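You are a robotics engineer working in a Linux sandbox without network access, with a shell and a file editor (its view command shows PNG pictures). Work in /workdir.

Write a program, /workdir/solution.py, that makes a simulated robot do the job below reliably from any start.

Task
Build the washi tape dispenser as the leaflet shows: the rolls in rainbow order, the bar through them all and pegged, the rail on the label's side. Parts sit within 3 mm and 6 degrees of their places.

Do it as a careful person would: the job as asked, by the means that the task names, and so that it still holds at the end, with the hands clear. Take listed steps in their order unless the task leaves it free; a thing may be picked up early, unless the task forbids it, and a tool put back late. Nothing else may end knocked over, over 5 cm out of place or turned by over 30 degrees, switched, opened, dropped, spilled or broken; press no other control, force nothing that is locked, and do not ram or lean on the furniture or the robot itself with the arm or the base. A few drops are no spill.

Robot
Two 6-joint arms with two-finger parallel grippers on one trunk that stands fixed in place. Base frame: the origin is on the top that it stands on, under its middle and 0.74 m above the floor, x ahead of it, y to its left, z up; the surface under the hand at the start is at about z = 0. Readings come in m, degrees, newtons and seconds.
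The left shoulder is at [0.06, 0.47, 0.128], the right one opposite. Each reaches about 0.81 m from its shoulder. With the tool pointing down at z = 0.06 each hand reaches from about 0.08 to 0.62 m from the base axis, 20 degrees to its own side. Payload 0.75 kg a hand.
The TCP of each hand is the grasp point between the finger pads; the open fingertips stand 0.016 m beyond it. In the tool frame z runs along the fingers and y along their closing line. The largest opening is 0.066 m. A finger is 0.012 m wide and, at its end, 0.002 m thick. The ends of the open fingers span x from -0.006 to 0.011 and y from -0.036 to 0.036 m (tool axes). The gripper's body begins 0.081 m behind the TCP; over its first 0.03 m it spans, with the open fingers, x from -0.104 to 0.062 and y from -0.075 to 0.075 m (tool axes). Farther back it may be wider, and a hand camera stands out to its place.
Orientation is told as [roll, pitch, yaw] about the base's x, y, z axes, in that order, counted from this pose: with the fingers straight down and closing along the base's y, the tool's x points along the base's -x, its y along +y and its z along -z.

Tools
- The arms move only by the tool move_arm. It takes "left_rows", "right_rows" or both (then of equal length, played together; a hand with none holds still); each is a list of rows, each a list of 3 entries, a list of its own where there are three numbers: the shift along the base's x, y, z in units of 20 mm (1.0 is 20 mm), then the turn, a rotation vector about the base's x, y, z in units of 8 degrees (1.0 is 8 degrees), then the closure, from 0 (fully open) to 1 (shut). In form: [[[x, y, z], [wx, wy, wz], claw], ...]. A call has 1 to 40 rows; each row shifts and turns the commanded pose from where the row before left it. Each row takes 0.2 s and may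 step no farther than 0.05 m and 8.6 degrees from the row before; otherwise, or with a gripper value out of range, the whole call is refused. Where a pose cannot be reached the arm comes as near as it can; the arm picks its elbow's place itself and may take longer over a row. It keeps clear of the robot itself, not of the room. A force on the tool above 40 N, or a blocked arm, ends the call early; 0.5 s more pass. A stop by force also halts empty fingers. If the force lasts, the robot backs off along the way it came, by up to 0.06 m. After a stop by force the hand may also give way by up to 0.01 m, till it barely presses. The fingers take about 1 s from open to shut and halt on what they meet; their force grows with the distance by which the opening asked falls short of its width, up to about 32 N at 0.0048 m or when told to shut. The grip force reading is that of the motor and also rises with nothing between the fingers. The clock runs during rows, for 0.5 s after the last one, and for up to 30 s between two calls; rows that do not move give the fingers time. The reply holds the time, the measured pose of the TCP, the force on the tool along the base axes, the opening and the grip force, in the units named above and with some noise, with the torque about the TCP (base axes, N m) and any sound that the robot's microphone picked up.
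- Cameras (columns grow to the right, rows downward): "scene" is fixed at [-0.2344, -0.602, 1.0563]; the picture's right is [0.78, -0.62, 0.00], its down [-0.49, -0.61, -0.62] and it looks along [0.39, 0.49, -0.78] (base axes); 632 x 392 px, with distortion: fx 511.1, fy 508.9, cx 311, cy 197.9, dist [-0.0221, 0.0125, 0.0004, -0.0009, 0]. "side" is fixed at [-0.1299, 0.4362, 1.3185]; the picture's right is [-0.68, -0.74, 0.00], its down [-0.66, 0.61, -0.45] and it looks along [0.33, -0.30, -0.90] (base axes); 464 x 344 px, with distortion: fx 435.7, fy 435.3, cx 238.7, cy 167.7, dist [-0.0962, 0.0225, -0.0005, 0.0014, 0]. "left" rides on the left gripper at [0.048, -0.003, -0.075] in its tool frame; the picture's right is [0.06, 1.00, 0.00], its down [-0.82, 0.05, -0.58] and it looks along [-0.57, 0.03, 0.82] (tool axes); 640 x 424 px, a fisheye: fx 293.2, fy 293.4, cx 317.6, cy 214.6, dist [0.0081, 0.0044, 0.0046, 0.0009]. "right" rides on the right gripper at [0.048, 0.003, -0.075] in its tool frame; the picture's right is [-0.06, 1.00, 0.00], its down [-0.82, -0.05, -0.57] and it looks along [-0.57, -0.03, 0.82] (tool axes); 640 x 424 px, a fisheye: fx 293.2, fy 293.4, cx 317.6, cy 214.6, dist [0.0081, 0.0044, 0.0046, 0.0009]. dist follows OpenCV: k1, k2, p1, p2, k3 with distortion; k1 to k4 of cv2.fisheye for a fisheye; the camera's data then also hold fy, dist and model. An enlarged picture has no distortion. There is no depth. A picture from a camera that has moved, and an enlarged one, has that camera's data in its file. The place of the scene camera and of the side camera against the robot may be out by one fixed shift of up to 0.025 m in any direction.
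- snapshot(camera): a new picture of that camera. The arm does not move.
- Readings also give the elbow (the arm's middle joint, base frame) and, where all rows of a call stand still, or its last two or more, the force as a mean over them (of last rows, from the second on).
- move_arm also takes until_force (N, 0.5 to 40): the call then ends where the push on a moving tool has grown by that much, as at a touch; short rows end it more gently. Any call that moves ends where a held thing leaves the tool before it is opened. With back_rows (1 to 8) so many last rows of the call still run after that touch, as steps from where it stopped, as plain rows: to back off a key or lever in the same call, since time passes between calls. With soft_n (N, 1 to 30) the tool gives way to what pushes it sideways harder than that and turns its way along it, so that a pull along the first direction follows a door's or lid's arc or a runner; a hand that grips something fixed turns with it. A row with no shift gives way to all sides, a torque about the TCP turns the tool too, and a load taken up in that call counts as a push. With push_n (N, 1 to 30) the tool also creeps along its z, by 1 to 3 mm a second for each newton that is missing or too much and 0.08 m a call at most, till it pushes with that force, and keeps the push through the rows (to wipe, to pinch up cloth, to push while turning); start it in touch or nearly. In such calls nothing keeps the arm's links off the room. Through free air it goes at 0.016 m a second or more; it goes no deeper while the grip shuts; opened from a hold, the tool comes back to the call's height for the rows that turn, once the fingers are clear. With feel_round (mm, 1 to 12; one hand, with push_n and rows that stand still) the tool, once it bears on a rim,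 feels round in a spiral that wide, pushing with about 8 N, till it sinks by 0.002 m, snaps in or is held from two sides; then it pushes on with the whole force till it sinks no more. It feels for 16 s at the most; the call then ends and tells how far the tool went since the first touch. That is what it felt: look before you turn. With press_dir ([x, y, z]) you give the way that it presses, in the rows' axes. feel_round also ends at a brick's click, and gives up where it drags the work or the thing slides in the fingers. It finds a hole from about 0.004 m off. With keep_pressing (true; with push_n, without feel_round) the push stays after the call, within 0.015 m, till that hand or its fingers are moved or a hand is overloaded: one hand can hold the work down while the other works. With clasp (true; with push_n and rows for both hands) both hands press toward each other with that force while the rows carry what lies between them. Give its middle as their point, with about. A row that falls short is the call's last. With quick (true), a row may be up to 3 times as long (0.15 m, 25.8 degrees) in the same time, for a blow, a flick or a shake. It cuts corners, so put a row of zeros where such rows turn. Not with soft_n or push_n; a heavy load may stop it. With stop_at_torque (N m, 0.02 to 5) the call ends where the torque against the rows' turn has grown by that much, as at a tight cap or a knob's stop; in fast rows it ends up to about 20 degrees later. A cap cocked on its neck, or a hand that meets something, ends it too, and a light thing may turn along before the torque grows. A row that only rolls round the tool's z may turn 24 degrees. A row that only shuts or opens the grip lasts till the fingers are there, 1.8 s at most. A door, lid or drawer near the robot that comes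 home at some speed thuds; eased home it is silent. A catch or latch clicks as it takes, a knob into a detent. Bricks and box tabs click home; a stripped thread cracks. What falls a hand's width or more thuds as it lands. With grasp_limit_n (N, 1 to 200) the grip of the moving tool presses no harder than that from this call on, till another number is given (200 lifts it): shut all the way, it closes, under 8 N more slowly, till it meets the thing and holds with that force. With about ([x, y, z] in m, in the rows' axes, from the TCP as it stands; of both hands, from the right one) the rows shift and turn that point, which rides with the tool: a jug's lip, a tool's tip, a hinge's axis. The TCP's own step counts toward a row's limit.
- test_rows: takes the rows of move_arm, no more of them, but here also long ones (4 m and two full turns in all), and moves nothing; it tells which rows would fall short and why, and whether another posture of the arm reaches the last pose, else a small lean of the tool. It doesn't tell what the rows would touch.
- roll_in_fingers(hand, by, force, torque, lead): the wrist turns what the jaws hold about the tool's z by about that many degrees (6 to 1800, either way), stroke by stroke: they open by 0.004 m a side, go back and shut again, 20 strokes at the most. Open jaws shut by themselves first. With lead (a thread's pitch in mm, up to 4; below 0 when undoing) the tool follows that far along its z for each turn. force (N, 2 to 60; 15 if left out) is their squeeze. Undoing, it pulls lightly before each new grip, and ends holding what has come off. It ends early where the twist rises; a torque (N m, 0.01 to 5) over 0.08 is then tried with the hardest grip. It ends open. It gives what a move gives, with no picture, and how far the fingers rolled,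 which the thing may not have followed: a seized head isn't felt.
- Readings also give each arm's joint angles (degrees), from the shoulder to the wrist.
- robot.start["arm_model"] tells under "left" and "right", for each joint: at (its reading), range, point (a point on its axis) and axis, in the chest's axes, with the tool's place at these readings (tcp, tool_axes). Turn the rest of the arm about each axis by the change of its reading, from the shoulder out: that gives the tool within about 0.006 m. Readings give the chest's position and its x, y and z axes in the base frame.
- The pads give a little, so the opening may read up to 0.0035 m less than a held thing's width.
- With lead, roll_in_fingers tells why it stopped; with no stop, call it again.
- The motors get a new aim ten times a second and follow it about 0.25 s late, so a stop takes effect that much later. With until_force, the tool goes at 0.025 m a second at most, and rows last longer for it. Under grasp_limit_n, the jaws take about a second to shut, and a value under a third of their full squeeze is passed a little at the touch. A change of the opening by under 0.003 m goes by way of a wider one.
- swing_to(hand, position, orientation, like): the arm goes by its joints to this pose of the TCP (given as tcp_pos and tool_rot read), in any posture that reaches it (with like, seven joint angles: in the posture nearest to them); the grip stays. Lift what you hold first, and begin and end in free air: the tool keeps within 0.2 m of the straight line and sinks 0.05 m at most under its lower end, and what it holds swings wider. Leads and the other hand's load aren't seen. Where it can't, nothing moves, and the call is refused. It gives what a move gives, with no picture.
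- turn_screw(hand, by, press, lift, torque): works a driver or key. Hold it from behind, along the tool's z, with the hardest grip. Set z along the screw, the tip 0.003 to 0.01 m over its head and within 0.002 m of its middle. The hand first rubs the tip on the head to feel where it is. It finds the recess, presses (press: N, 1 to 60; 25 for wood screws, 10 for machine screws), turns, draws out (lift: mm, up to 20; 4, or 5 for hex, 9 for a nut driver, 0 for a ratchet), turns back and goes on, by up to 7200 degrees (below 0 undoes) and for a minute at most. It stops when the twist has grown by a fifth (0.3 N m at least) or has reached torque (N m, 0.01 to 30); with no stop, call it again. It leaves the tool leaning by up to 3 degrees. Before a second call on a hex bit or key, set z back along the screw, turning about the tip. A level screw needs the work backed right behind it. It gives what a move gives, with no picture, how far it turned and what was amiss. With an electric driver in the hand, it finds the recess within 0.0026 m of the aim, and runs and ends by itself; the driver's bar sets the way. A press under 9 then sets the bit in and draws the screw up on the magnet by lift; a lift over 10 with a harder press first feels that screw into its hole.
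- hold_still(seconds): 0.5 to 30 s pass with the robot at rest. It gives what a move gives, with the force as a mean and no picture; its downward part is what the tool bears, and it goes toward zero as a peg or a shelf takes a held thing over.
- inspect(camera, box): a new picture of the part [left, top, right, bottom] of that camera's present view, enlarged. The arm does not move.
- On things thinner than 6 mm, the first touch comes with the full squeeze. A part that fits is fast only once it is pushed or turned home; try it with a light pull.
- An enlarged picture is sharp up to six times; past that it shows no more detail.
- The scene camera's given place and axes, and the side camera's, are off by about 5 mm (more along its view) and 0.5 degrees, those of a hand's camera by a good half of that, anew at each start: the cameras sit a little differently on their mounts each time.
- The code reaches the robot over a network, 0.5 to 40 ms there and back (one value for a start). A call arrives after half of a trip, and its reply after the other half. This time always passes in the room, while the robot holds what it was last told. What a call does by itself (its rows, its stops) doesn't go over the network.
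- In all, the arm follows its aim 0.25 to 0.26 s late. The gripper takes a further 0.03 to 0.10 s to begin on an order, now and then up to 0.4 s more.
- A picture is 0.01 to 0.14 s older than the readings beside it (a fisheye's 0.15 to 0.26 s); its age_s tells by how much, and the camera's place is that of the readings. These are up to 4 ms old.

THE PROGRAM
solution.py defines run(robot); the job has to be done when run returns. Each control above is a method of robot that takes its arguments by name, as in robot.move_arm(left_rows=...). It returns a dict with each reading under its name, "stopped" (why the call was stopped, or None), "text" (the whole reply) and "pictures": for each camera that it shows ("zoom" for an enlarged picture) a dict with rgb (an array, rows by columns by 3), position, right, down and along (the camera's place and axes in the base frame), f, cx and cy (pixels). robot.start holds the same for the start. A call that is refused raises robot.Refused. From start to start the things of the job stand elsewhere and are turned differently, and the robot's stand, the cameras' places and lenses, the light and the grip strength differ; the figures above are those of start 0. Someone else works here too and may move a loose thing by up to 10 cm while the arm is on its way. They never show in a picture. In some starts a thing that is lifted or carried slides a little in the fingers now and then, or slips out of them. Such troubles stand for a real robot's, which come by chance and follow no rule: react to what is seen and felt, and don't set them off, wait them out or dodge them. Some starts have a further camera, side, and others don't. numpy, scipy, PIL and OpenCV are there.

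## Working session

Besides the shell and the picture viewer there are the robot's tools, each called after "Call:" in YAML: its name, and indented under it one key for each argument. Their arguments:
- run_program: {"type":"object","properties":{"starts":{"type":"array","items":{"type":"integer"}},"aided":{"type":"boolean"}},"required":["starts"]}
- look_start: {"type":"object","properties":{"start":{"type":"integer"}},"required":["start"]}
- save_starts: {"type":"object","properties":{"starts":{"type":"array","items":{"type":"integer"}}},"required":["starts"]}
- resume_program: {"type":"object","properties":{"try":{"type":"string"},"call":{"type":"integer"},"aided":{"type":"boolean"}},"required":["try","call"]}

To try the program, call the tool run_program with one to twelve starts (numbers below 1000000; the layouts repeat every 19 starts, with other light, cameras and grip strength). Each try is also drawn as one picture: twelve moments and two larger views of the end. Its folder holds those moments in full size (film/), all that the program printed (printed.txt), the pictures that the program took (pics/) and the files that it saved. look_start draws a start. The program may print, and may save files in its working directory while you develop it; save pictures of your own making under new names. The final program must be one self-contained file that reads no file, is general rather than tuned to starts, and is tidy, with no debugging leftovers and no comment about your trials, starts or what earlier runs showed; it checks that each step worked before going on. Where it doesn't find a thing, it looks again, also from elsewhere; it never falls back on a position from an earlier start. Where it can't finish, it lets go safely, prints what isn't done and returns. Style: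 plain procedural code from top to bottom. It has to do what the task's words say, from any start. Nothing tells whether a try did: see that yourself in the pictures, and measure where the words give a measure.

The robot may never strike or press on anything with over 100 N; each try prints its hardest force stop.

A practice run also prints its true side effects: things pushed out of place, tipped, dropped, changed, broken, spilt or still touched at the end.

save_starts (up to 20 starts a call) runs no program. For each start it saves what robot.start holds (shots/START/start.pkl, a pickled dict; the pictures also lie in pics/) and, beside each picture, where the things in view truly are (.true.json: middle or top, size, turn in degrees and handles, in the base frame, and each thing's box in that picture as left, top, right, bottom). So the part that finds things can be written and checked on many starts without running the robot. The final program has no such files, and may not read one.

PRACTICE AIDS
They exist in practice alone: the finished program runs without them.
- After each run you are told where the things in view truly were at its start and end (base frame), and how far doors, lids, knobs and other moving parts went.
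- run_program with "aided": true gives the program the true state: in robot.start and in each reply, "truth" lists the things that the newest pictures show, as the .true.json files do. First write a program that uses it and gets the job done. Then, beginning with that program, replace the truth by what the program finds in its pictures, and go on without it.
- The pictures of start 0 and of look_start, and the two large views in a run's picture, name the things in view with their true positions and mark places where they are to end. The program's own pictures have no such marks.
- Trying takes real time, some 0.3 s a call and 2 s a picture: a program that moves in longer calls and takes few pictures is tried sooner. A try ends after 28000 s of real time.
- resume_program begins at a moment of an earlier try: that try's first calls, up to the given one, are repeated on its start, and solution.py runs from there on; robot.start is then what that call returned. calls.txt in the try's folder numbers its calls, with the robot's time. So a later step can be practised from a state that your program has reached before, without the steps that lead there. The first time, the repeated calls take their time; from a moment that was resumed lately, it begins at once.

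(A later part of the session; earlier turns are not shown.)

```bash
cd /workdir && cat src/j_skill.py src/k_job.py
```

```text
# ---------------------------------------------------------------- taking, handing over and fitting parts

GROPES = np.array([(0, 0, 0)] * 3 + [(0, 0, 1), (0, 0, -1), (0, 1, 0), (0, -1, 0), (0, 0, 0)])


def level_spin(job, thing):
    """Gives a round thing that lies on its side a level y axis, so that its grips close level."""
    T = world(thing)
    if thing.is_round and abs(T[2, 2]) < 0.98:
        turn_over(job, thing, turn(Z, np.arctan2(T[2, 1], T[2, 0]) / DEG))


def sight(job, arm, thing, neighbours=False):
    """Corrects the pose of a thing before the fingers by a new view; says whether it showed."""
    views = views_of(job, [arm], apply(world(arm.tool), 40 * Z), 90 if neighbours else 70)
    shown = any(map(is_good, tracks(job, views, thing)))
    for each in found_things(job) if shown and neighbours else []:
        if each is not thing and clearance([(each.shape, world(each))], [(thing.shape, world(thing))], 45) < 45:
            tracks(job, views, each)
    return shown


def in_fingers(job, arm, thing, grip):
    """Enters a thing as held; the fingers have pressed it square to their closing line."""
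    off = step_of(inverse(world(arm.tool) @ PADS) @ world(thing) @ grip.T @ PADS) * [1, 0, 1, 0, 1, 0]
    pads = world(arm.tool) @ PADS
    put_frame(job, thing, arm.tool, pads @ nudge(off) @ inverse(grip.T @ PADS))
    loosen(job, thing, doubt_in(pads, thing, (1.5, 0.4, 1.5), (2.5, 3, 1.5)))
    arm.held, arm.grip = thing, grip


def holds(arm):
    return abs(arm.width + 1 - arm.grip.width) < min(4.5, 0.6 * arm.grip.width)


def take_hold(job, arm, thing, grip):
    """Closes a hand on a thing that lies somewhere or that the other hand offers."""
    def goal(back=0.0):
        return world(thing) @ grip.T @ shift(z=-back)

    points = apply(inverse(grip.T @ PADS), thing.shape.points)
    near, offered = 14 - points[np.abs(points[:, 0]) < 15, 2].min(), other_arm(job, arm).held
    arm.claw = 0.0
    travel(job, arm, joints_to(arm, goal(STANDOFF)))
    for back in (near, 1.5):
        if not sight(job, arm, thing, neighbours=back == near and not offered):
            if offered:
                thing.known = False
                raise Setback(f'the {arm.side} hand does not see the {thing.name}')
            lose(job, thing)
        if not offered and clearance(fingers_at(goal(), opening_for(grip)), obstacles(job, thing)) < -0.5:
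            raise Setback(f'there is no room for that grip on the {thing.name}')
        arm.way_out, arm.claw = goal(STANDOFF), 1 - opening_for(grip) / OPENING
        if back < near:
            settle(job, arm, goal(near), goal(near)[:3, 3], 3, 2.5)
        slide(job, arm, goal(back))
    settle(job, arm, goal(), apply(goal(), PADS[:3, 3]), 0.8 if grip.width < 14 else 1.2, 1.5)
    set_fingers(job, arm, 0)
    arm.grip = grip
    if not holds(arm):
        thing.known, thing.astray = False, thing.is_part
        raise Setback(f'the {arm.side} hand missed the {thing.name}')
    in_fingers(job, arm, thing, grip)


def back_out(job, arm):
    goal, arm.way_out = arm.way_out, None
    if goal is not None:
        slide(job, arm, goal)


def let_go(job, arm):
    """Opens a hand just enough and draws it back."""
    arm.held, arm.way_out = None, world(arm.tool) @ shift(z=-STANDOFF)
    set_fingers(job, arm, opening_for(arm.grip))
    back_out(job, arm)


def check_hold(job, arm):
    """Sees how a part lies in a hand, for it may have slid. Says whether it showed."""
    part, shown = arm.held, sight(job, arm, arm.held)
    if not holds(arm) and not shown:
        raise Setback(f'the {part.name} is not in the {arm.side} hand')
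    if not shown:
        loosen(job, part, doubt_in(world(arm.tool) @ PADS, part, (6, 0.5, 6), (3, 20, 3)))
    return shown or sight(job, arm, part)


def pick_up(job, step):
    """Lifts a part from where it lies, or draws it back if it is stuck on its way in."""
    part, way = step.part, Z * LIFT
    off = part.seat[:3, :3] @ off_seat(step)[:3]
    if not step.way[2] and np.linalg.norm(np.cross(off, step.way)) < 20 and abs(off @ step.way) < step.gates[0]:
        way = along_base(step, step.way * step.start - off)
    level_spin(job, part)
    arm, grip = first_grip(job, part, grip_values(job, step), way)
    go_home(job, other_arm(job, arm))
    take_hold(job, arm, part, grip)
    arm.way_out = shift(*way) @ world(arm.tool)
    back_out(job, arm)


def present_grip(arm):
    return Record(T=inverse(arm.held.T), width=arm.grip.width, cost=0)


def put_down(job, arm):
    part, T = arm.held, resting_place(job, arm)
    go_home(job, other_arm(job, arm))
    travel(job, arm, joints_to(arm, shift(z=LIFT) @ T @ inverse(part.T)))
    slide(job, arm, T @ inverse(part.T), free=False)
    miss_thing(job, part)
    let_go(job, arm)


def hand_over(job, step, giver):
    """Passes a part to the other hand; if that would lead nowhere, lays it down to be taken anew."""
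    taker = other_arm(job, giver)
    plan = next_handover(job, step.part, giver, present_grip(giver), grip_values(job, step)[:2])
    if plan is None:
        put_down(job, giver)
        return
    go_home(job, taker)
    travel(job, giver, plan[1])
    check_hold(job, giver)
    take_hold(job, taker, step.part, plan[0])
    let_go(job, giver)


def seat_of(step):
    """A part's seat in the room. Where it goes into loose parts, the seat follows their marks."""
    T = world(step.base) @ step.part.seat
    marks = [apply(world(thing), point) for thing, point in step.marks]
    if marks:
        T = pose(rotation(np.cross(T[:3, 0], unit(marks[-1] - marks[0]))) @ T[:3, :3], np.mean(marks, 0))
    return T


def along_base(step, vector):
    return world(step.base)[:3, :3] @ vector


def tool_for(step, out, aside=0):
    """The tool pose that has the held part so many mm short of its seat."""
    return shift(*along_base(step, step.way * out + aside)) @ seat_of(step) @ inverse(step.part.T)


def mouth_of(step, out):
    """Where the part's leading end is when the part is so far short of its seat."""
    return seat_of(step)[:3, 3] + along_base(step, step.way * (out - step.nose))


def nearest_same(step):
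    """Of the turns that leave a part alike, the one that brings its axes nearest to its seat's."""
    T = inverse(seat_of(step)) @ world(step.part)
    return max(step.part.same, key=lambda same: np.trace(T @ same))


def off_seat(step):
    """The step from a part's seat to where it is; a round part's spin doesn't count."""
    off = step_of(inverse(seat_of(step)) @ world(step.part) @ nearest_same(step))
    return off * (1, 1, 1, 1, 1, not step.part.is_round)


def short_of(step):
    """How far a part has still to go along its way in, at the corner that lags most."""
    off = off_seat(step)
    return ((off[:3] + np.cross(off[3:], step.part.shape.points)) @ step.part.seat[:3, :3].T @ step.way).max()


def is_seated(step):
    off = off_seat(step)
    return step.part.found and np.linalg.norm(off[:3]) < 2.6 and np.linalg.norm(off[3:]) < 5.5 * DEG


def watch(job, step, arms):
    """Corrects the poses of a part and of what it goes into by new views; says whether the part showed."""
    views = views_of(job, arms, mouth_of(step, step.gates[0] + 15), 80 + 15 * len(step.marks[1:]))
    if not any(map(is_good, tracks(job, views, step.base))):
        lose(job, step.base)
    for thing, _ in step.marks:
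        tracks(job, views, thing)
    return any(map(is_good, tracks(job, views, step.part)))


def post_watcher(job, step, arm):
    """Brings the idle hand to a new place from which its camera sees the part go in. Returns the arms that watch."""
    tools = [tool_for(step, out) for out in np.linspace(0, step.start, 5)] + [tool_for(step, 0) @ shift(z=-STANDOFF)]
    points = [mouth_of(step, step.gates[0] + out) + circle(7, 2, 4) for out in (3, 12, 25)]
    points += [apply(world(thing), point) + circle(5, 4, 6) for thing, point in step.marks]
    point = viewpoint(job, free_arms(job), np.vstack(points), [along_base(step, side) for side in step.sides], 150,
                      step.eyes[-2:], [body for T in tools for body in body_of(arm, joints_to(arm, T))[:4]])
    if point is None:
        return [arm]
    travel(job, point.arm, point.q)
    step.eyes.append(world(point.arm.camera)[:3, 3])
    return [arm, point.arm]


def line_up(job, step, arms, out, aside, mm):
    """Holds the part still and in line, so far short of its seat."""
    for _ in range(2):
        if not watch(job, step, arms):
            step.part.known = False
            raise Setback(f'the {step.part.name} does not show in the hand')
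        if not settle(job, arms[0], tool_for(step, out, aside), mouth_of(step, out), mm, step.degrees):
            break


def gives_way(job, step, arms, out, aside):
    """Pushes the part on, to so far short of its seat; says whether it went along."""
    slide(job, arms[0], tool_for(step, out, aside), 4, free=False)
    return watch(job, step, arms) and short_of(step) < out + 5.3


def pass_gate(job, step, arms, gate):
    """Guides the part's leading end through an opening, and home after the last one. Where it meets the rim,
    tries again, watched from elsewhere and then a little aside."""
    pushes = [out for out in [gate - 9] if out > step.end + 4] + [step.end] * (gate == step.gates[-1])
    for attempt, grope in enumerate(GROPES):
        aside = step.grope * np.roll(grope, np.argmax(np.abs(step.way)))
        slide(job, arms[0], tool_for(step, gate + 5, aside))
        if attempt % 3 == 1:
            arms[:] = post_watcher(job, step, arms[0])
        line_up(job, step, arms, gate + 5, aside, step.mm)
        if all(gives_way(job, step, arms, out, aside) for out in pushes):
            return
    raise Setback(f'the {step.part.name} does not go in')


def fit_in(job, step, arm):
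    """Carries a part to its place, guides it in and lets go."""
    go_home(job, other_arm(job, arm))
    travel(job, arm, joints_to(arm, shift(z=25) @ tool_for(step, step.start)))
    arms = post_watcher(job, step, arm)
    watch(job, step, arms)
    slide(job, arm, tool_for(step, step.start))
    arm.way_out = tool_for(step, step.start)
    settle(job, arm, arm.way_out, mouth_of(step, step.start), step.mm + 1, step.degrees + 1)
    for gate in step.gates:
        pass_gate(job, step, arms, gate)
    if not step.way[2]:
        line_up(job, step, arms, 0, 0, (0.8, 0.8, 2))
    put_frame(job, step.part, step.base, seat_of(step))
    loosen(job, step.part, spread(1.5, np.degrees(1.2 / step.part.shape.radius)))
    step.part.known = False
    let_go(job, arm)
    step.part.known = watch(job, step, arms) and is_seated(step)


def mount(job, step):
    """Does one step of the leaflet, from whatever state its part is in."""
    part = step.part
    get_to_know(job, step.base)
    for _ in range(8):
        if len(free_arms(job)) == 2:
            get_to_know(job, part)
            if is_seated(step):
                turn_over(job, part, nearest_same(step))
                attach(job, part, step.base)
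                return
            pick_up(job, step)
        arm = next(arm for arm in job.arms if arm.held)
        if not check_hold(job, arm) and not part.known:
            put_down(job, arm)
            continue
        for way, same, _ in cheapest(placing_costs(job, step, [present_grip(arm)])[:, arm.number], 1):
            step.way = step.ways[way]
            turn_over(job, part, inverse(part.same[same]))
            fit_in(job, step, arm)
        if arm.held:
            hand_over(job, step, arm)
    raise Setback(f'no hand gets the {part.name} in')


def recover(job):
    """After a setback: sees what the hands still hold and takes them out of the way."""
    for arm in job.arms:
        if arm.held and not holds(arm):
            miss_thing(job, arm.held)
            arm.held = None
        if not arm.held and arm.claw == 1:
            set_fingers(job, arm, max(arm.width + 8, opening_for(arm.grip)))
        back_out(job, arm)
    for arm in sorted(job.arms, key=lambda arm: bool(arm.held)):
        go_home(job, arm)


# ---------------------------------------------------------------- the job

def steps_of(job):
    """The leaflet's steps. A part comes along one of its ways; start, gates and end are mm short of its seat:
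    where it sets out, where its nose meets an opening and where it is let go. It is watched from one of the
    sides and lined up within mm and degrees; grope is the step aside by which it feels for an opening."""
    across = [0.7 * Z + s * Y for s in BOTH]

    def step(name, seat, nose, start, gates, end, mm, degrees, grope, ways=(Z,), marks=(), sides=across):
        job.things[name].seat = seat
        return Record(part=job.things[name], base=job.things['base'], nose=nose, start=start, gates=gates, end=end,
                      mm=np.array(mm), degrees=np.array(degrees), grope=grope, ways=ways, way=ways[0], sides=sides,
                      marks=[(job.things[thing], point) for thing, point in marks], eyes=[])

    ends = (('first', -1), ('second', 1))
    cheeks = [step(end + ' cheek', shift(CHEEK_X * s, 0, 36.6), 29, 45, [15], -3, (0.35, 0.35, 2), (1.5, 1.5, 0.7), 0.6)
              for end, s in ends]
    rolls = [step(colour + ' roll', shift(POCKET_PITCH * (k - 2.5), 0, 33) @ turn(Y, 90), 21, 60, [17], 0,
                  (0.5, 0.5, 3), 1.2, 0.8) for k, colour in enumerate(RAINBOW)]
    bar = step('bar', shift(z=37.7), 91, 180, [161, 100, 29], 0, 0.8, 0.6, 2, ways=(X, -X))
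    pegs = [step(end + ' peg', shift(HOLE_X * s, 0, 41.5), 14, 45, [14], 3, (0.5, 0.5, 2), 3, 1.2,
                 marks=[('bar', (HOLE_X * s, 0, 3.9))], sides=[*across, 0.7 * Z + s * X]) for end, s in ends]
    rail = step('rail', shift(0, -22.6, 63.6), 10, 35, [8], -3, (0.4, 0.4, 2), (1, 1, 0.3), 0.6,
                marks=[(end + ' cheek', (0, -22.6, 27)) for end, _ in ends], sides=[1.5 * Z + s * X for s in BOTH])
    return [*cheeks, *rolls, bar, *pegs, rail]


def suits(job, steps, T):
    """Whether every step could be done at ease with the base at the pose T."""
    stages, base = [], job.things['base']
    for step in steps:
        stages.append((step, saved_belief(job)))
        put_frame(job, step.part, base, seat_of(step))
        step.part.found = True
    easy = True
    for step, stage in stages[::-1]:
        restore_belief(job, stage)
        base.T = T
        easy = easy and placing_costs(job, step, step.part.grips).min() < 5
    restore_belief(job, stages[0][1])
    return easy


def base_shift(job, steps):
    """The least slide of the base to where it suits: the arm, the grip and the poses on the way, or None."""
    base = job.things['base']
    others = obstacles(job, base)
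    room = min(12, clearance([(BASE, base.T)], others) - 1)
    slides = np.array(list(itertools.product(range(-120, 121, 20), range(-120, 121, 20), range(-78, 79, 13))))
    for x, y, yaw in slides[np.argsort(np.linalg.norm(slides / (45, 45, 28), axis=1))[1:700]]:
        poses = [shift(k * x, k * y) @ base.T @ turn(Z, k * yaw) for k in np.linspace(0, 1, 6)]
        if all(clearance([(BASE, T)], others) > room for T in poses) and all(suits(job, steps, T) for T in poses[-2:]):
            for a, n in cheapest(hold_costs(job, base, base.grips, poses, Z).max(1), 1):
                return job.arms[a], base.grips[n], poses
    return None


def make_room(job, steps):
    """Slides the base a little if it stands where the hands could not do every step."""
    base = job.things['base']
    for _ in range(3):
        get_to_know(job, base)
        plan = None if suits(job, steps, base.T) else base_shift(job, steps)
        if plan is None:
            return
        arm, grip, poses = plan
        go_home(job, other_arm(job, arm))
        take_hold(job, arm, base, grip)
        tools, arm.held = [T @ inverse(poses[0]) @ world(arm.tool) for T in poses[1:]], None
        put_frame(job, base, None, poses[-1])
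        loosen(job, base, level_doubt(base, (7, 7, 0.1), (0.1, 0.1, 6)))
        follow(job, (arm, [joints_to(arm, T) for T in tools]), free=False)
        follow(job, (arm, [arm.q]), free=False)
        let_go(job, arm)
        base.found = sight(job, arm, base)


def look_over(job, steps):
    """Sees from both sides where the parts of these steps are now."""
    base, views = job.things['base'], []
    get_to_know(job, base)
    for s in BOTH:
        points = apply(world(base), block((-79, 0, 79), (-22, 0, 22), [62]))
        views += go_and_see(job, points, [Z + 0.7 * s * world(base)[:3, 1]], 200, 120, views)
    if not any(map(is_good, tracks(job, views, base))):
        lose(job, base)
    for step in steps:
        fits = tracks(job, views, step.part)
        step.part.known = (not fits or any(map(is_good, fits))) and is_seated(step)


def clear_hands(job):
    for arm in job.arms:
        if arm.held:
            put_down(job, arm)
    recover(job)


def persist(job, work, *details):
    """Tries a piece of work several times over; says whether it got done."""
    for attempt in range(7):
        try:
            if attempt:
                recover(job)
            if attempt < 6:
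                work(job, *details)
                return True
        except (Setback, job.robot.Refused) as setback:
            print(setback)
    return False


def run(robot):
    job = make_job(robot)
    steps = steps_of(job)
    loose, locking = steps[:8], steps[9:]
    works = [(get_bearings,), (make_room, steps), *((mount, step) for step in loose), (look_over, loose),
             *((mount, step) for step in steps), (look_over, steps), *((mount, step) for step in locking)]
    for work in works:
        if not persist(job, *work):
            break
    persist(job, clear_hands)
    undone = [step.part.name for step in steps if not is_seated(step)]
    print('Not in place: ' + ', '.join(undone) if undone else 'The dispenser is built.')
```

```bash
cd /workdir && cat exp/rec.py exp/dbg.py dev.py vw.py lg.sh sm.py; cat exp/noroll.py
```

```text
import pickle, time
class Recorder:
    """logs every call and reply (without pixels) for replay"""
    def __init__(s,robot):
        s.robot=robot;s.start=robot.start;s.Refused=robot.Refused;s.f=open('calls.pkl','wb');s.n=0;s.truth={}
        s.dump('start',{},robot.start)
    def dump(s,name,kw,r):
        pickle.dump((name,kw,{k:({c:{a:b for a,b in p.items() if a!='rgb'} for c,p in v.items()} if k=='pictures' else v) for k,v in r.items()}),s.f);s.f.flush()
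    def __getattr__(s,name):
        def call(**kw):
            r=getattr(s.robot,name)(**kw);s.n+=1;s.dump(name,kw,r);s.last=r;return r
        return call


import traceback
np.set_printoptions(precision=1,suppress=True,linewidth=220)
DBG=Record(job=None,log=None,states=None,depth=0)
def log(*a):
    j=DBG.job;print(f"{j.robot.n:4d} {j.reading['clock']:5.0f}"+' '*DBG.depth,*a,file=DBG.log,flush=True)
def s6(v): return np.r_[v[:3],v[3:]/DEG]
def snap(job):
    ix={id(f):k for k,f in enumerate(job.frames)}
    return np.float32(job.cov),[{k:(ix.get(id(v)) if k in('parent','held') else v) for k,v in vars(f).items() if k in('T','parent','held','q','offset','width','table','found','known','astray','sag','grip','claw')} for f in job.frames],job.fixtures.get('leaflet',(0,None))[1]
def hook(name,before=None,after=None):
    f=globals()[name]
    def g(*a,**k):
        if before: log(name,before(*a,**k))
        DBG.depth+=1;t=time.process_time()
        try: r=f(*a,**k)
        except Setback as e:
            if not hasattr(e,'told'): e.told=1;log('SETBACK',e)
            raise
        finally: DBG.depth-=1
        m=after(r,*a,**k) if after else None
        t=time.process_time()-t
        if m is not None: log(name,'->',m,'[%.0fs]'%t if t>3 else '')
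        return r
    globals()[name]=g
def _job(r,robot):
    DBG.job=r;DBG.log=open('log.txt','w');DBG.states=open('states.pkl','wb')
def _view(v,job,arm,*a,**k):
    v.n=job.robot.n;pickle.dump((v.n,snap(job)),DBG.states);DBG.states.flush()
_tracks=tracks
def tracks(job,views,thing):
    fits=[];o=[]
    for v in views:
        recall(job,v);A=relative(job,thing,v.arm.camera)[0];f=_tracks(job,[v],thing);fits+=f
        o.append(f'{v.arm.side[0]}{v.n}:'+('s%.2f c%.2f L%.0f d%.1f/%.1f'%(f[0].support,f[0].colour,f[0].length,*gap(A,f[0].T)) if f else '-'))
    if len(views)<5: log('see',thing.name,*o)
    return fits
def gtxt(g): return f'pad{apply(g.T,PADS[:3,3])} z{g.T[:3,2]} y{g.T[:3,1]}'
def err(arm,goal,point):
    T=world(arm.tool);return np.r_[apply(T@inverse(goal),point)-point,rotvec(T[:3,:3]@goal[:3,:3].T)/DEG]
hook('make_job',after=_job);hook('take_view',after=_view)
hook('mount',lambda job,s:s.part.name,lambda r,job,s:f'DONE {s.part.name} {s6(off_seat(s))}')
hook('find',after=lambda r,job,v,t:f'{t.name} {world(t)[:3,3]} z{world(t)[:3,2]}' if r else f'{t.name} NO')
hook('choose_twin',after=lambda r,job,v,t:None if r else f'{t.name} UNSURE')
hook('take_hold',lambda job,a,t,g:f'{a.side} {t.name} {gtxt(g)} q{joints_to(a,world(t)@g.T)/DEG}',lambda r,job,a,t,g:f'width {a.width:.1f}')
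hook('check_hold',after=lambda r,job,a:f'w{a.width:.1f} off{s6(step_of(inverse(PADS)@a.held.T@a.grip.T@PADS))}')
hook('settle',after=lambda r,job,a,g,p,*x,**k:f'{err(a,g,p)}' if r else None)
hook('slide',after=lambda r,job,a,g,*x,**k:f'{err(a,g,g[:3,3])}')
hook('watch',after=lambda r,job,s,*a:f'{s6(off_seat(s))}')
hook('fit_in',lambda job,s,a:f'{a.side} {gtxt(present_grip(a))} q{joints_to(a,tool_for(s,0))/DEG}')
hook('grip_values',after=lambda r,*a:r.min(2).ravel());hook('first_grip',after=lambda r,*a:'');hook('search',lambda j,t:t.name)
hook('put_down',lambda j,a:a.side);hook('base_shift',after=lambda r,*a:r and f'{s6(step_of(inverse(r[2][0])@r[2][-1]))}');hook('pass_gate',lambda j,s,a,g:g)
hook('post_watcher',after=lambda r,job,s,a:apply(inverse(world(s.base)),s.eyes[-1])-s.part.seat[:3,3] if len(r)>1 else 'NONE');hook('gives_way',after=lambda r,job,s,a,out,aside:f'{r} {out} {short_of(s):.1f} {aside}');hook('look_over',lambda *a:'',lambda r,job,S:'\n'+'\n'.join(f'{DBG.job.robot.n} 0 {s.part.name} {s.part.known} {s6(off_seat(s))}' for s in S))
_run=run
def run(robot):
    try: _run(Recorder(robot))
    except Exception: print(traceback.format_exc()[-700:])
import glob,sys,pickle,time
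import os
for f in sorted(glob.glob('/workdir/%s/*.py'%os.environ.get('SRC','src'))): exec(compile(open(f).read(),f,'exec'))
from PIL import Image
from mont import mont
from data import load,rgb
np.set_printoptions(precision=2,suppress=True,linewidth=200)
def draw_edges(job,view,things=None,scale=1,crop=None,gain=1):
    im=cv2.resize(np.uint8(np.clip(view.rgb*gain,0,255)),None,fx=scale,fy=scale,interpolation=cv2.INTER_CUBIC)
    for th in things if things is not None else found_things(job):
        e=visible_edges(view,th,relative(job,th,view.arm.camera)[0],blockers_of(job,view,th) if th.at is not None else [])
        for u,s in zip(e.pixels,e.outline): cv2.circle(im,tuple(np.round(((u+.5)*scale-.5)*16).astype(int).tolist()),10,(255,0,255) if s else (0,255,255),-1,cv2.LINE_AA,4)
    return im
def old_job(d):
    n=int(d.split('start')[1]);start=pickle.load(open(f'/workdir/shots/{n}/start.pkl','rb'))
    job=make_job(Record(start=start));L=[l for l in load(d) if l['cam'] in('left','right')];V=[]
    for l in L:
        for a in job.arms: a.q=joints_for(a,read_pose(l['read'],a.side))
        v=make_view(job,job.arms[l['cam']=='right'],dict(l['pic'],rgb=rgb(l)));v.l=l;V.append(v)
    for a in job.arms: a.table=table_tone([v for v in V if v.arm is a])
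    return job,V
def old_attend(job,v):
    for a,q in zip(job.arms,v.joints): set_joints(job,a,q);a.width=1000*v.l['read'][a.side+'_gripper_width']
def calls(d):
    out=[];f=open(d+'/calls.pkl','rb')
    while True:
        try: out.append(pickle.load(f))
        except Exception: return out
def picfile(d,C,i): return sorted(glob.glob(d+'/pics/*_zoom.png'),key=lambda f:int(f.split('/')[-1].split('_')[0]))[sum(c[0]=='inspect' for c in C[:i])]
def picture(d,C,i): return dict(C[i][2]['pictures']['zoom'],rgb=np.array(Image.open(picfile(d,C,i)).convert('RGB')))
def survey_job(d):
    C=calls(d);job=make_job(Record(start=C[0][2]));V=[];job.truth={}
    for i,(n,kw,r) in enumerate(C):
        if len(V)>19: break
        if n=='move_arm': take_reading(job,r)
        if n=='inspect':
            V.append(make_view(job,job.arms[kw['camera']=='right'],picture(d,C,i)));V[-1].reading=job.reading;V[-1].n=i
        for t in r.get('truth') or []: job.truth[t['name'],tuple(t['centre'])]=t
    for a in job.arms: a.table=table_tone([v for v in V[:16] if v.arm is a])
    return job,V
TN={'roll':'dotted tape roll','holder':None,'bar':'spindle bar','cheek':'end cheek','rail':'notched rail','base':'dispenser base','rest':None,'peg':'lock peg','leaflet':None}
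def truth_of(truths,th):
    name=TN[th.name.split()[-1]] or th.name;p=apply(world(th),th.shape.middle)
    c=[t for t in truths if t['name']==name]
    if not c: return None,None
    t=min(c,key=lambda t:np.linalg.norm(np.array(t['centre'])*1000-p));return t,p-np.array(t['centre'])*1000
def snap(job):
    ix={id(f):k for k,f in enumerate(job.frames)}
    return np.float32(job.cov),[{k:(ix.get(id(v)) if k in('parent','held') else v) for k,v in vars(f).items() if k in('T','parent','held','q','offset','width','table','found','known','astray','sag','grip','claw')} for f in job.frames],job.fixtures.get('leaflet',(0,None))[1]
def s6(v): return np.r_[v[:3],v[3:]/DEG]
def unsnap(job,st):
    job.cov=np.float64(st[0]);job.cov+=1e-6*np.diag(np.diag(job.cov))
    for f,d in zip(job.frames,st[1]): vars(f).update({k:(None if v is None else job.frames[v]) if k in('parent','held') else v for k,v in d.items()})
    if st[2] is not None: job.fixtures['leaflet']=(LEAFLET,st[2])
class Run:
    def __init__(s,d):
        s.d=d=sorted(glob.glob(f'/workdir/runs/*{d}'))[-1];s.C=calls(d);s.S={};f=open(d+'/states.pkl','rb')
        while True:
            try: n,st=pickle.load(f);s.S[n]=st
            except Exception: break
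        s.job=make_job(Record(start=s.C[0][2]))
    def at(s,n):
        unsnap(s.job,s.S[n]);s.job.reading=[c[2] for c in s.C[:n] if c[0]!='inspect'][-1]
        return s.job,make_view(s.job,s.job.arms[s.C[n][1]['camera']=='right'],picture(s.d,s.C,n))
# vw.py run n n n ... : pictures with the tracked edges;  n:x,y,half crops
from dev import *
import os
os.system('rm -f /workdir/v/a.png');ims=[];cols=3;size=440
for a in sys.argv[1:]:
    if 'start' in a: R=Run(a);continue
    if a[0]=='c': cols=int(a[1:]);continue
    if a[0]=='s': size=int(a[1:]);continue
    raw=a[0]=='r';prior=a[0]=='p';n,*c=a.lstrip('rp').split(':');job,v=R.at(int(n))
    if not prior:
        for th in sorted(found_things(job),key=lambda t:-t.shape.radius):
            if 'holder' not in th.name and 'rest' not in th.name: track(job,v,th)
    x,y,h=map(int,c[0].split(',')) if c else (320,320,320);k=size/2/h
    im=draw_edges(job,v,[] if raw else None,k);ims.append(cv2.getRectSubPix(im,(size,size),(x*k,y*k)))
mont(ims,'/workdir/v/a.png',cols)
#!/bin/sh
# lg.sh run from to [exclude-regex]
awk -v a=$2 -v b=$3 '$1>=a && $1<=b' runs/*$1/log.txt | grep -Ev "${4:-^$}" | sed -E 's/ +/ /g; s/\[ /[/g; s/ \]/]/g' | cut -d' ' -f2,4- | cut -c1-170
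# sm.py runprefix : one line per start: per part tries and setbacks
import sys,glob,re
for d in sorted(glob.glob(f'/workdir/runs/{sys.argv[1]}*')):
    o=[];last=None
    for l in open(d+'/log.txt'):
        w=l.split()
        if len(w)<4: continue
        if w[2]=='mount' and w[3]!='->': name=' '.join(w[3:]).replace('first ','1').replace('second ','2')[:3];n=w[0]
        t={'take_hold':w[3][0].upper() if w[3]!='->' else '','SETBACK':f'<{w[0]}:'+'_'.join(w[-3:])+'>','put_down':'v','search':'?'}.get(w[2],'')
        if w[2]=='gives_way' and w[4]=='False': t='x'
        if t:
            if 'name' in dir() and name!=last: o.append(f' {name}{n}:');last=name
            o.append(t)
    print(d.split('start')[1],re.sub(r'(<\d+:([^>]*)>)(v?<\d+:\2>)+',r'\1+',''.join(o)))

_steps_of=steps_of
def steps_of(job): return [s for s in _steps_of(job) if 'roll' not in s.part.name]
```

```bash
cd /workdir && ./py sm.py 016; grep -n "mount bar" runs/016_start*/log.txt | head -20
```

```text
19 R 1ch49:LR 2ch124:Lxxx red241:R ora289:LRx<352:in_the_hand>v?LR yel439:R gre490:LR blu551:Rx vio620:LR bar690:Rx<760:in_the_hand><770:where_it_was>?<826:in_the_hand>+v<964:after_the_stop)>v
23  bar918:R 1ch50:Rxx 2ch137:R red187:R ora231:LR yel299:R<334:in_the_hand>v?LR gre426:R blu472:Rx vio540:LR bar601:Rx<670:where_it_was>?<682:where_it_was>?<692:where_it_was>?xxxxxxxx<838:not_go_in>xxxxxxxx<959:not_go_in>L<970:see_the_bar>v<972:the_bar_down>+
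28  1ch33:LRxx 2ch145:LR red220:R ora268:LR yel329:R gre377:R blu423:R vio469:L<472:of_its_aim>LR bar535:LR<621:in_the_hand>+v<833:the_bar_down>+
31  bar792:R 1ch51:LR 2ch125:Lx red196:R ora237:L yel283:Rx gre347:LR blu413:R vio460:Lv?Rx bar559:R<606:in_the_hand>+<649:of_its_aim>v<657:the_bar_down>
35  1ch33:L 2ch82:L red132:L ora169:LR yel239:L gre287:LR blu363:LR vio431:<437:where_it_was>?LRx bar532:Rxx<621:where_it_was>?<633:where_it_was>?<646:to_be_seen>+v<668:the_bar_down>+
36  1ch33:Lxxxxxxx 2ch225:L red281:LR ora347:L<361:of_its_aim> yel395:R gre440:L<455:of_its_aim>+
runs/016_start19/log.txt:636: 690   882 mount bar
runs/016_start19/log.txt:707: 763   979 mount bar
runs/016_start19/log.txt:714: 772  1003 mount bar
runs/016_start19/log.txt:768: 829  1088 mount bar
runs/016_start19/log.txt:815: 876  1138 mount bar
runs/016_start19/log.txt:860: 918  1188 mount bar
runs/016_start23/log.txt:578: 601   807 mount bar
runs/016_start23/log.txt:650: 673   896 mount bar
runs/016_start23/log.txt:660: 683   918 mount bar
runs/016_start23/log.txt:670: 693   938 mount bar
runs/016_start23/log.txt:802: 841  1068 mount bar
runs/016_start23/log.txt:922: 962  1201 mount bar
runs/016_start28/log.txt:517: 535   688 mount bar
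runs/016_start28/log.txt:593: 624   805 mount bar
runs/016_start28/log.txt:638: 665   858 mount bar
runs/016_start28/log.txt:684: 708   905 mount bar
runs/016_start28/log.txt:725: 744   954 mount bar
runs/016_start28/log.txt:774: 792  1012 mount bar
runs/016_start31/log.txt:539: 559   765 mount bar
runs/016_start31/log.txt:592: 609   840 mount bar
```

```bash
cd /workdir && ./lg.sh 016_start31 559 610; echo; ./lg.sh 016_start28 570 625
```

```text
559 see base r556:s0.69 c0.54 L484 d1.0/0.2 l559:s0.75 c0.67 L478 d1.0/0.5
559 see first cheek r556:s0.77 c0.53 L61 d0.7/1.0 l559:s0.77 c0.25 L137 d0.7/0.2
559 see second cheek r556:s0.89 c0.78 L138 d0.9/0.7 l559:s0.84 c0.58 L136 d0.6/0.2
559 see red roll r556:s0.88 c0.86 L113 d0.6/0.7 l559:s0.91 c0.81 L106 d0.8/0.6
559 see orange roll r556:s0.91 c0.94 L144 d0.4/2.0 l559:s0.89 c0.79 L109 d1.5/1.8
559 see yellow roll r556:s0.94 c0.95 L108 d0.2/0.7 l559:s0.87 c0.89 L144 d1.4/4.0
559 see green roll r556:s0.92 c0.93 L117 d0.7/0.8 l559:s0.94 c0.96 L108 d0.6/0.6
559 see blue roll r556:s0.92 c0.98 L107 d0.2/0.3 l559:s0.93 c0.98 L144 d1.0/1.9
559 see violet roll r556:s0.91 c0.98 L108 d0.4/0.7 l559:s0.86 c0.95 L111 d0.6/0.7
559 look_over -> 
0 cheek True [-0.4 -0.5 -0.3 0.4 -0.5 -0.1]
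0 cheek True [-0.2 -0.3 -0.1 0.3 -0.3 -0.2]
0 roll True [0.9 -0.4 -0.8 0.1 0.2 -0.]
0 roll True [-0. -1.5 -1.1 -0.1 0.5 -0.]
0 roll True [0.6 -0.3 -0.6 1.7 3. 0.]
0 roll True [0.9 1.1 -0.2 0.4 -0.4 -0.]
0 roll True [1.1 1. -0.4 -0.9 -1.8 -0.]
0 roll True [0.9 -0.2 -0.6 0.1 -0.2 0.] 
559 mount first cheek
559 mount -> DONE first cheek [-0.4 -0.5 -0.3 0.4 -0.5 -0.1] 
559 mount second cheek
559 mount -> DONE second cheek [-0.2 -0.3 -0.1 0.3 -0.3 -0.2] 
559 mount red roll
559 mount -> DONE red roll [0.9 -0.4 -0.8 0.1 0.2 -0.] 
559 mount orange roll
559 mount -> DONE orange roll [-0. -1.5 -1.1 -0.1 0.5 -0.] 
559 mount yellow roll
559 mount -> DONE yellow roll [0.6 -0.3 -0.6 1.7 3. 0.] 
559 mount green roll
559 mount -> DONE green roll [0.9 1.1 -0.2 0.4 -0.4 -0.] 
559 mount blue roll
559 mount -> DONE blue roll [1.1 1. -0.4 -0.9 -1.8 -0.] 
559 mount violet roll
559 mount -> DONE violet roll [0.9 -0.2 -0.6 0.1 -0.2 0.] 
559 mount bar
562 see bar r562:s0.93 c0.94 L360 d0.6/0.1
565 see bar r565:s0.92 c0.94 L369 d1.0/0.7
565 grip_values -> [inf 1.2 5.2 inf inf 9.2] 
565 first_grip -> 
566 take_hold right bar pad[-83. 0. 0.] z[0.5 0. -0.9] y[0. 1. 0.] q[9.8 3. 137.5 41.9 47.3 -122.8]
569 see bar r569:s0.93 c0.92 L226 d1.1/0.1
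569 see base r569:s0.77 c0.55 L378 d0.8/0.5
569 see first cheek r569:s0.85 c0.73 L140 d0.3/0.8
569 see bar rest r569:s0.81 c0.71 L396 d0.9/0.2
569 see rail r569:s0.93 c0.90 L175 d0.4/0.1
570 slide -> [-1.2 -2. -0.1 -0.3 1. -0.] 
572 see bar r572:s0.92 c0.90 L176 d0.7/0.1
573 slide -> [-0.9 -2.1 0.2 -0.5 0.1 -0.2] 
575 settle -> [-0.3 -0.2 -0.8 -0.3 -0. 0.1] 
576 take_hold -> width 11.4 
577 slide -> [1.8 2.8 2.5 0.7 -0.5 0.3] 
579 see bar r579:s0.89 c0.74 L136 d0.8/0.3
579 check_hold -> w11.4 off[0.3 0. -1.2 0.1 -0.2 0.3] 
579 fit_in right pad[-82.1 -0. -0.9] z[0.5 0. -0.9] y[-0. 1. -0.] q[91.4 19.7 111. -40.3 47.8 98.]
581 post_watcher -> [-58.4 220.5 99.6] 
584 see base r583:- l584:s0.82 c0.83 L264 d1.5/0.6
584 see bar r583:s0.89 c0.90 L120 d0.4/0.1 l584:s0.85 c0.49 L125 d1.7/2.2
584 watch -> [-184.7 1.3 14.8 -2.5 0.7 1.7] 
585 slide -> [-2.1 -1.3 -0.8 -0.1 0.4 0.3] 
586 settle -> [-0.7 0.5 0.8 -0.1 -0.3 0.4] 
586 pass_gate 161
587 slide -> [-1. -0.4 -0.2 0.2 0.2 0.2] 
590 see base r589:- l590:s0.85 c0.83 L228 d0.4/0.1
590 see bar r589:s0.91 c0.89 L121 d0.2/0.2 l590:s0.85 c0.44 L165 d0.6/0.7
590 watch -> [-166.6 -0.3 -0.6 -0.3 0.1 0.2] 
591 slide -> [-0.3 -0.7 -0.2 0.3 0.1 0.1] 
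594 see base r593:- l594:s0.81 c0.82 L247 d0.5/0.1
594 see bar r593:s0.89 c0.85 L111 d1.1/0.5 l594:s0.84 c0.43 L171 d1.1/0.6
594 watch -> [-151.6 -0.5 -0.1 -0.1 -0.1 0.2] 
594 gives_way -> True 152 151.6 [0 0 0] 
594 pass_gate 100
595 slide -> [-0.5 -0.6 -0.4 -0. 0.1 0.1] 
598 see base r597:- l598:s0.83 c0.83 L238 d0.4/0.2
598 see bar r597:s0.89 c0.81 L95 d0.5/0.2 l598:s0.85 c0.37 L173 d0.5/0.5
598 watch -> [-105.4 -0.4 -0.6 -0.4 0.1 0.1] 
599 slide -> [-0.1 -0.7 -0.4 0.1 0.4 -0.1] 
602 see base r601:- l602:s0.85 c0.83 L232 d0.3/0.2
602 see bar r601:s0.89 c0.79 L88 d0.4/0.3 l602:s0.86 c0.34 L175 d0.6/0.5
602 watch -> [-91.6 -0.9 -0.7 -0.2 0.3 -0.2] 
602 gives_way -> True 91 91.6 [0 0 0] 
602 pass_gate 29
603 slide -> [0.6 0.3 -0.2 0.2 0.4 -0.] 
606 see base r605:- l606:s0.83 c0.83 L230 d0.2/0.2
606 see bar r605:- l606:-
606 watch -> [-33.3 0.2 -0.5 0.2 0.3 -0.1] 
606 SETBACK the bar does not show in the hand
607 slide -> [0.4 1. 1. 0.6 -0.2 -0.] 
609 mount bar

570 see bar r570:s0.90 c0.90 L165 d0.9/0.2
571 slide -> [0.3 0.2 0.3 0.2 -0. 0.1] 
575 settle -> [0.5 0.5 0.4 0.1 -0.4 0.3] 
576 take_hold -> width 11.2 
578 slide -> [0.7 -0.3 3.3 -0.5 -0.3 -0.1] 
580 see bar r580:s0.71 c0.75 L143 d3.8/3.3
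580 check_hold -> w11.2 off[-0.4 0. -1.5 -1.6 -2.7 0.5] 
580 fit_in right pad[82.7 0.1 -1.5] z[-0.5 0. -0.9] y[-0. -1. -0.] q[4.1 18.5 112. 32. 46.4 -96.2]
583 post_watcher -> [-23.1 -263.4 111.9] 
586 see base r585:- l586:s0.83 c0.70 L189 d2.8/0.5
586 see bar r585:s0.90 c0.88 L120 d4.2/2.9 l586:s0.90 c0.73 L157 d1.4/3.3
586 watch -> [178. -1.1 18.1 2.6 -3.5 -0.2] 
587 slide -> [0.3 0.3 -0.7 -0.4 0.1 0.2] 
589 settle -> [-0.2 0.5 -0.1 -0.1 -0.1 0.4] 
589 pass_gate 161
590 slide -> [0.1 -1.3 0.5 0. -0.3 -0.] 
593 see base r592:- l593:s0.85 c0.74 L189 d0.4/0.1
593 see bar r592:s0.92 c0.91 L118 d0.5/0.4 l593:s0.92 c0.71 L176 d1.0/0.7
593 watch -> [167.5 0.6 0.6 0.7 0.1 0.] 
595 settle -> [1. -0.7 -0.5 -0.2 0.1 -0.5] 
598 see base r597:- l598:s0.86 c0.73 L190 d0.2/0.1
598 see bar r597:s0.92 c0.91 L118 d0.3/0.4 l598:s0.92 c0.72 L179 d0.8/0.5
598 watch -> [166.6 0.7 -0.1 0.2 -0.2 -0.5] 
599 settle -> [0.4 -0.5 -0.2 -0.2 -0.3 -0.2] 
600 slide -> [-0.3 0.8 0.1 0.1 0.1 0.3] 
603 see base r602:- l603:s0.87 c0.76 L201 d0.5/0.1
603 see bar r602:s0.92 c0.87 L105 d0.8/0.5 l603:s0.93 c0.69 L176 d1.3/0.6
603 watch -> [150.5 -0.7 0. 0.1 0. 0.2] 
603 gives_way -> True 152 150.5 [0 0 0] 
603 pass_gate 100
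604 slide -> [0.6 0.7 0.3 0.1 0.4 0.3] 
607 see base r606:- l607:s0.85 c0.76 L195 d0.1/0.0
607 see bar r606:s0.92 c0.87 L90 d0.2/0.2 l607:s0.93 c0.68 L169 d0.3/0.4
607 watch -> [104.1 -0.4 0.3 -0.1 0.1 0.4] 
609 settle -> [-0.3 0.8 0.3 0.1 -0.1 0.4] 
612 see base r611:- l612:s0.85 c0.73 L195 d0.1/0.0
612 see bar r611:s0.92 c0.87 L89 d0.2/0.3 l612:s0.93 c0.69 L166 d0.3/0.2
612 watch -> [104.3 0. 0.2 0.2 0.1 0.4] 
613 settle -> [-0.4 0.9 0.4 0. -0.2 0.4] 
614 slide -> [-1.1 -1.8 0.4 -0.2 0. -0.1] 
617 see base r616:- l617:s0.85 c0.74 L199 d0.3/0.1
617 see bar r616:s0.92 c0.87 L84 d0.2/0.2 l617:s0.93 c0.68 L156 d0.5/0.2
617 watch -> [93.4 -0.7 0.4 0.1 -0.2 -0.2] 
617 gives_way -> True 91 93.5 [0 0 0] 
617 pass_gate 29
618 slide -> [-1.5 -2.2 1.3 0.1 0.1 -0.4] 
621 see base r620:- l621:s0.87 c0.76 L191 d0.1/0.0
621 see bar r620:- l621:-
621 watch -> [36.4 0.1 1.5 -0. 0.1 -0.5] 
621 SETBACK the bar does not show in the hand
622 slide -> [0.6 0.7 -0.5 -0. 0.2 0.1] 
624 mount bar
```

```bash
cd /workdir && ./py vw.py 016_start31 605 606 016_start28 620 621 016_start35 620 621 c3 s440
```

```text
(no output)
```

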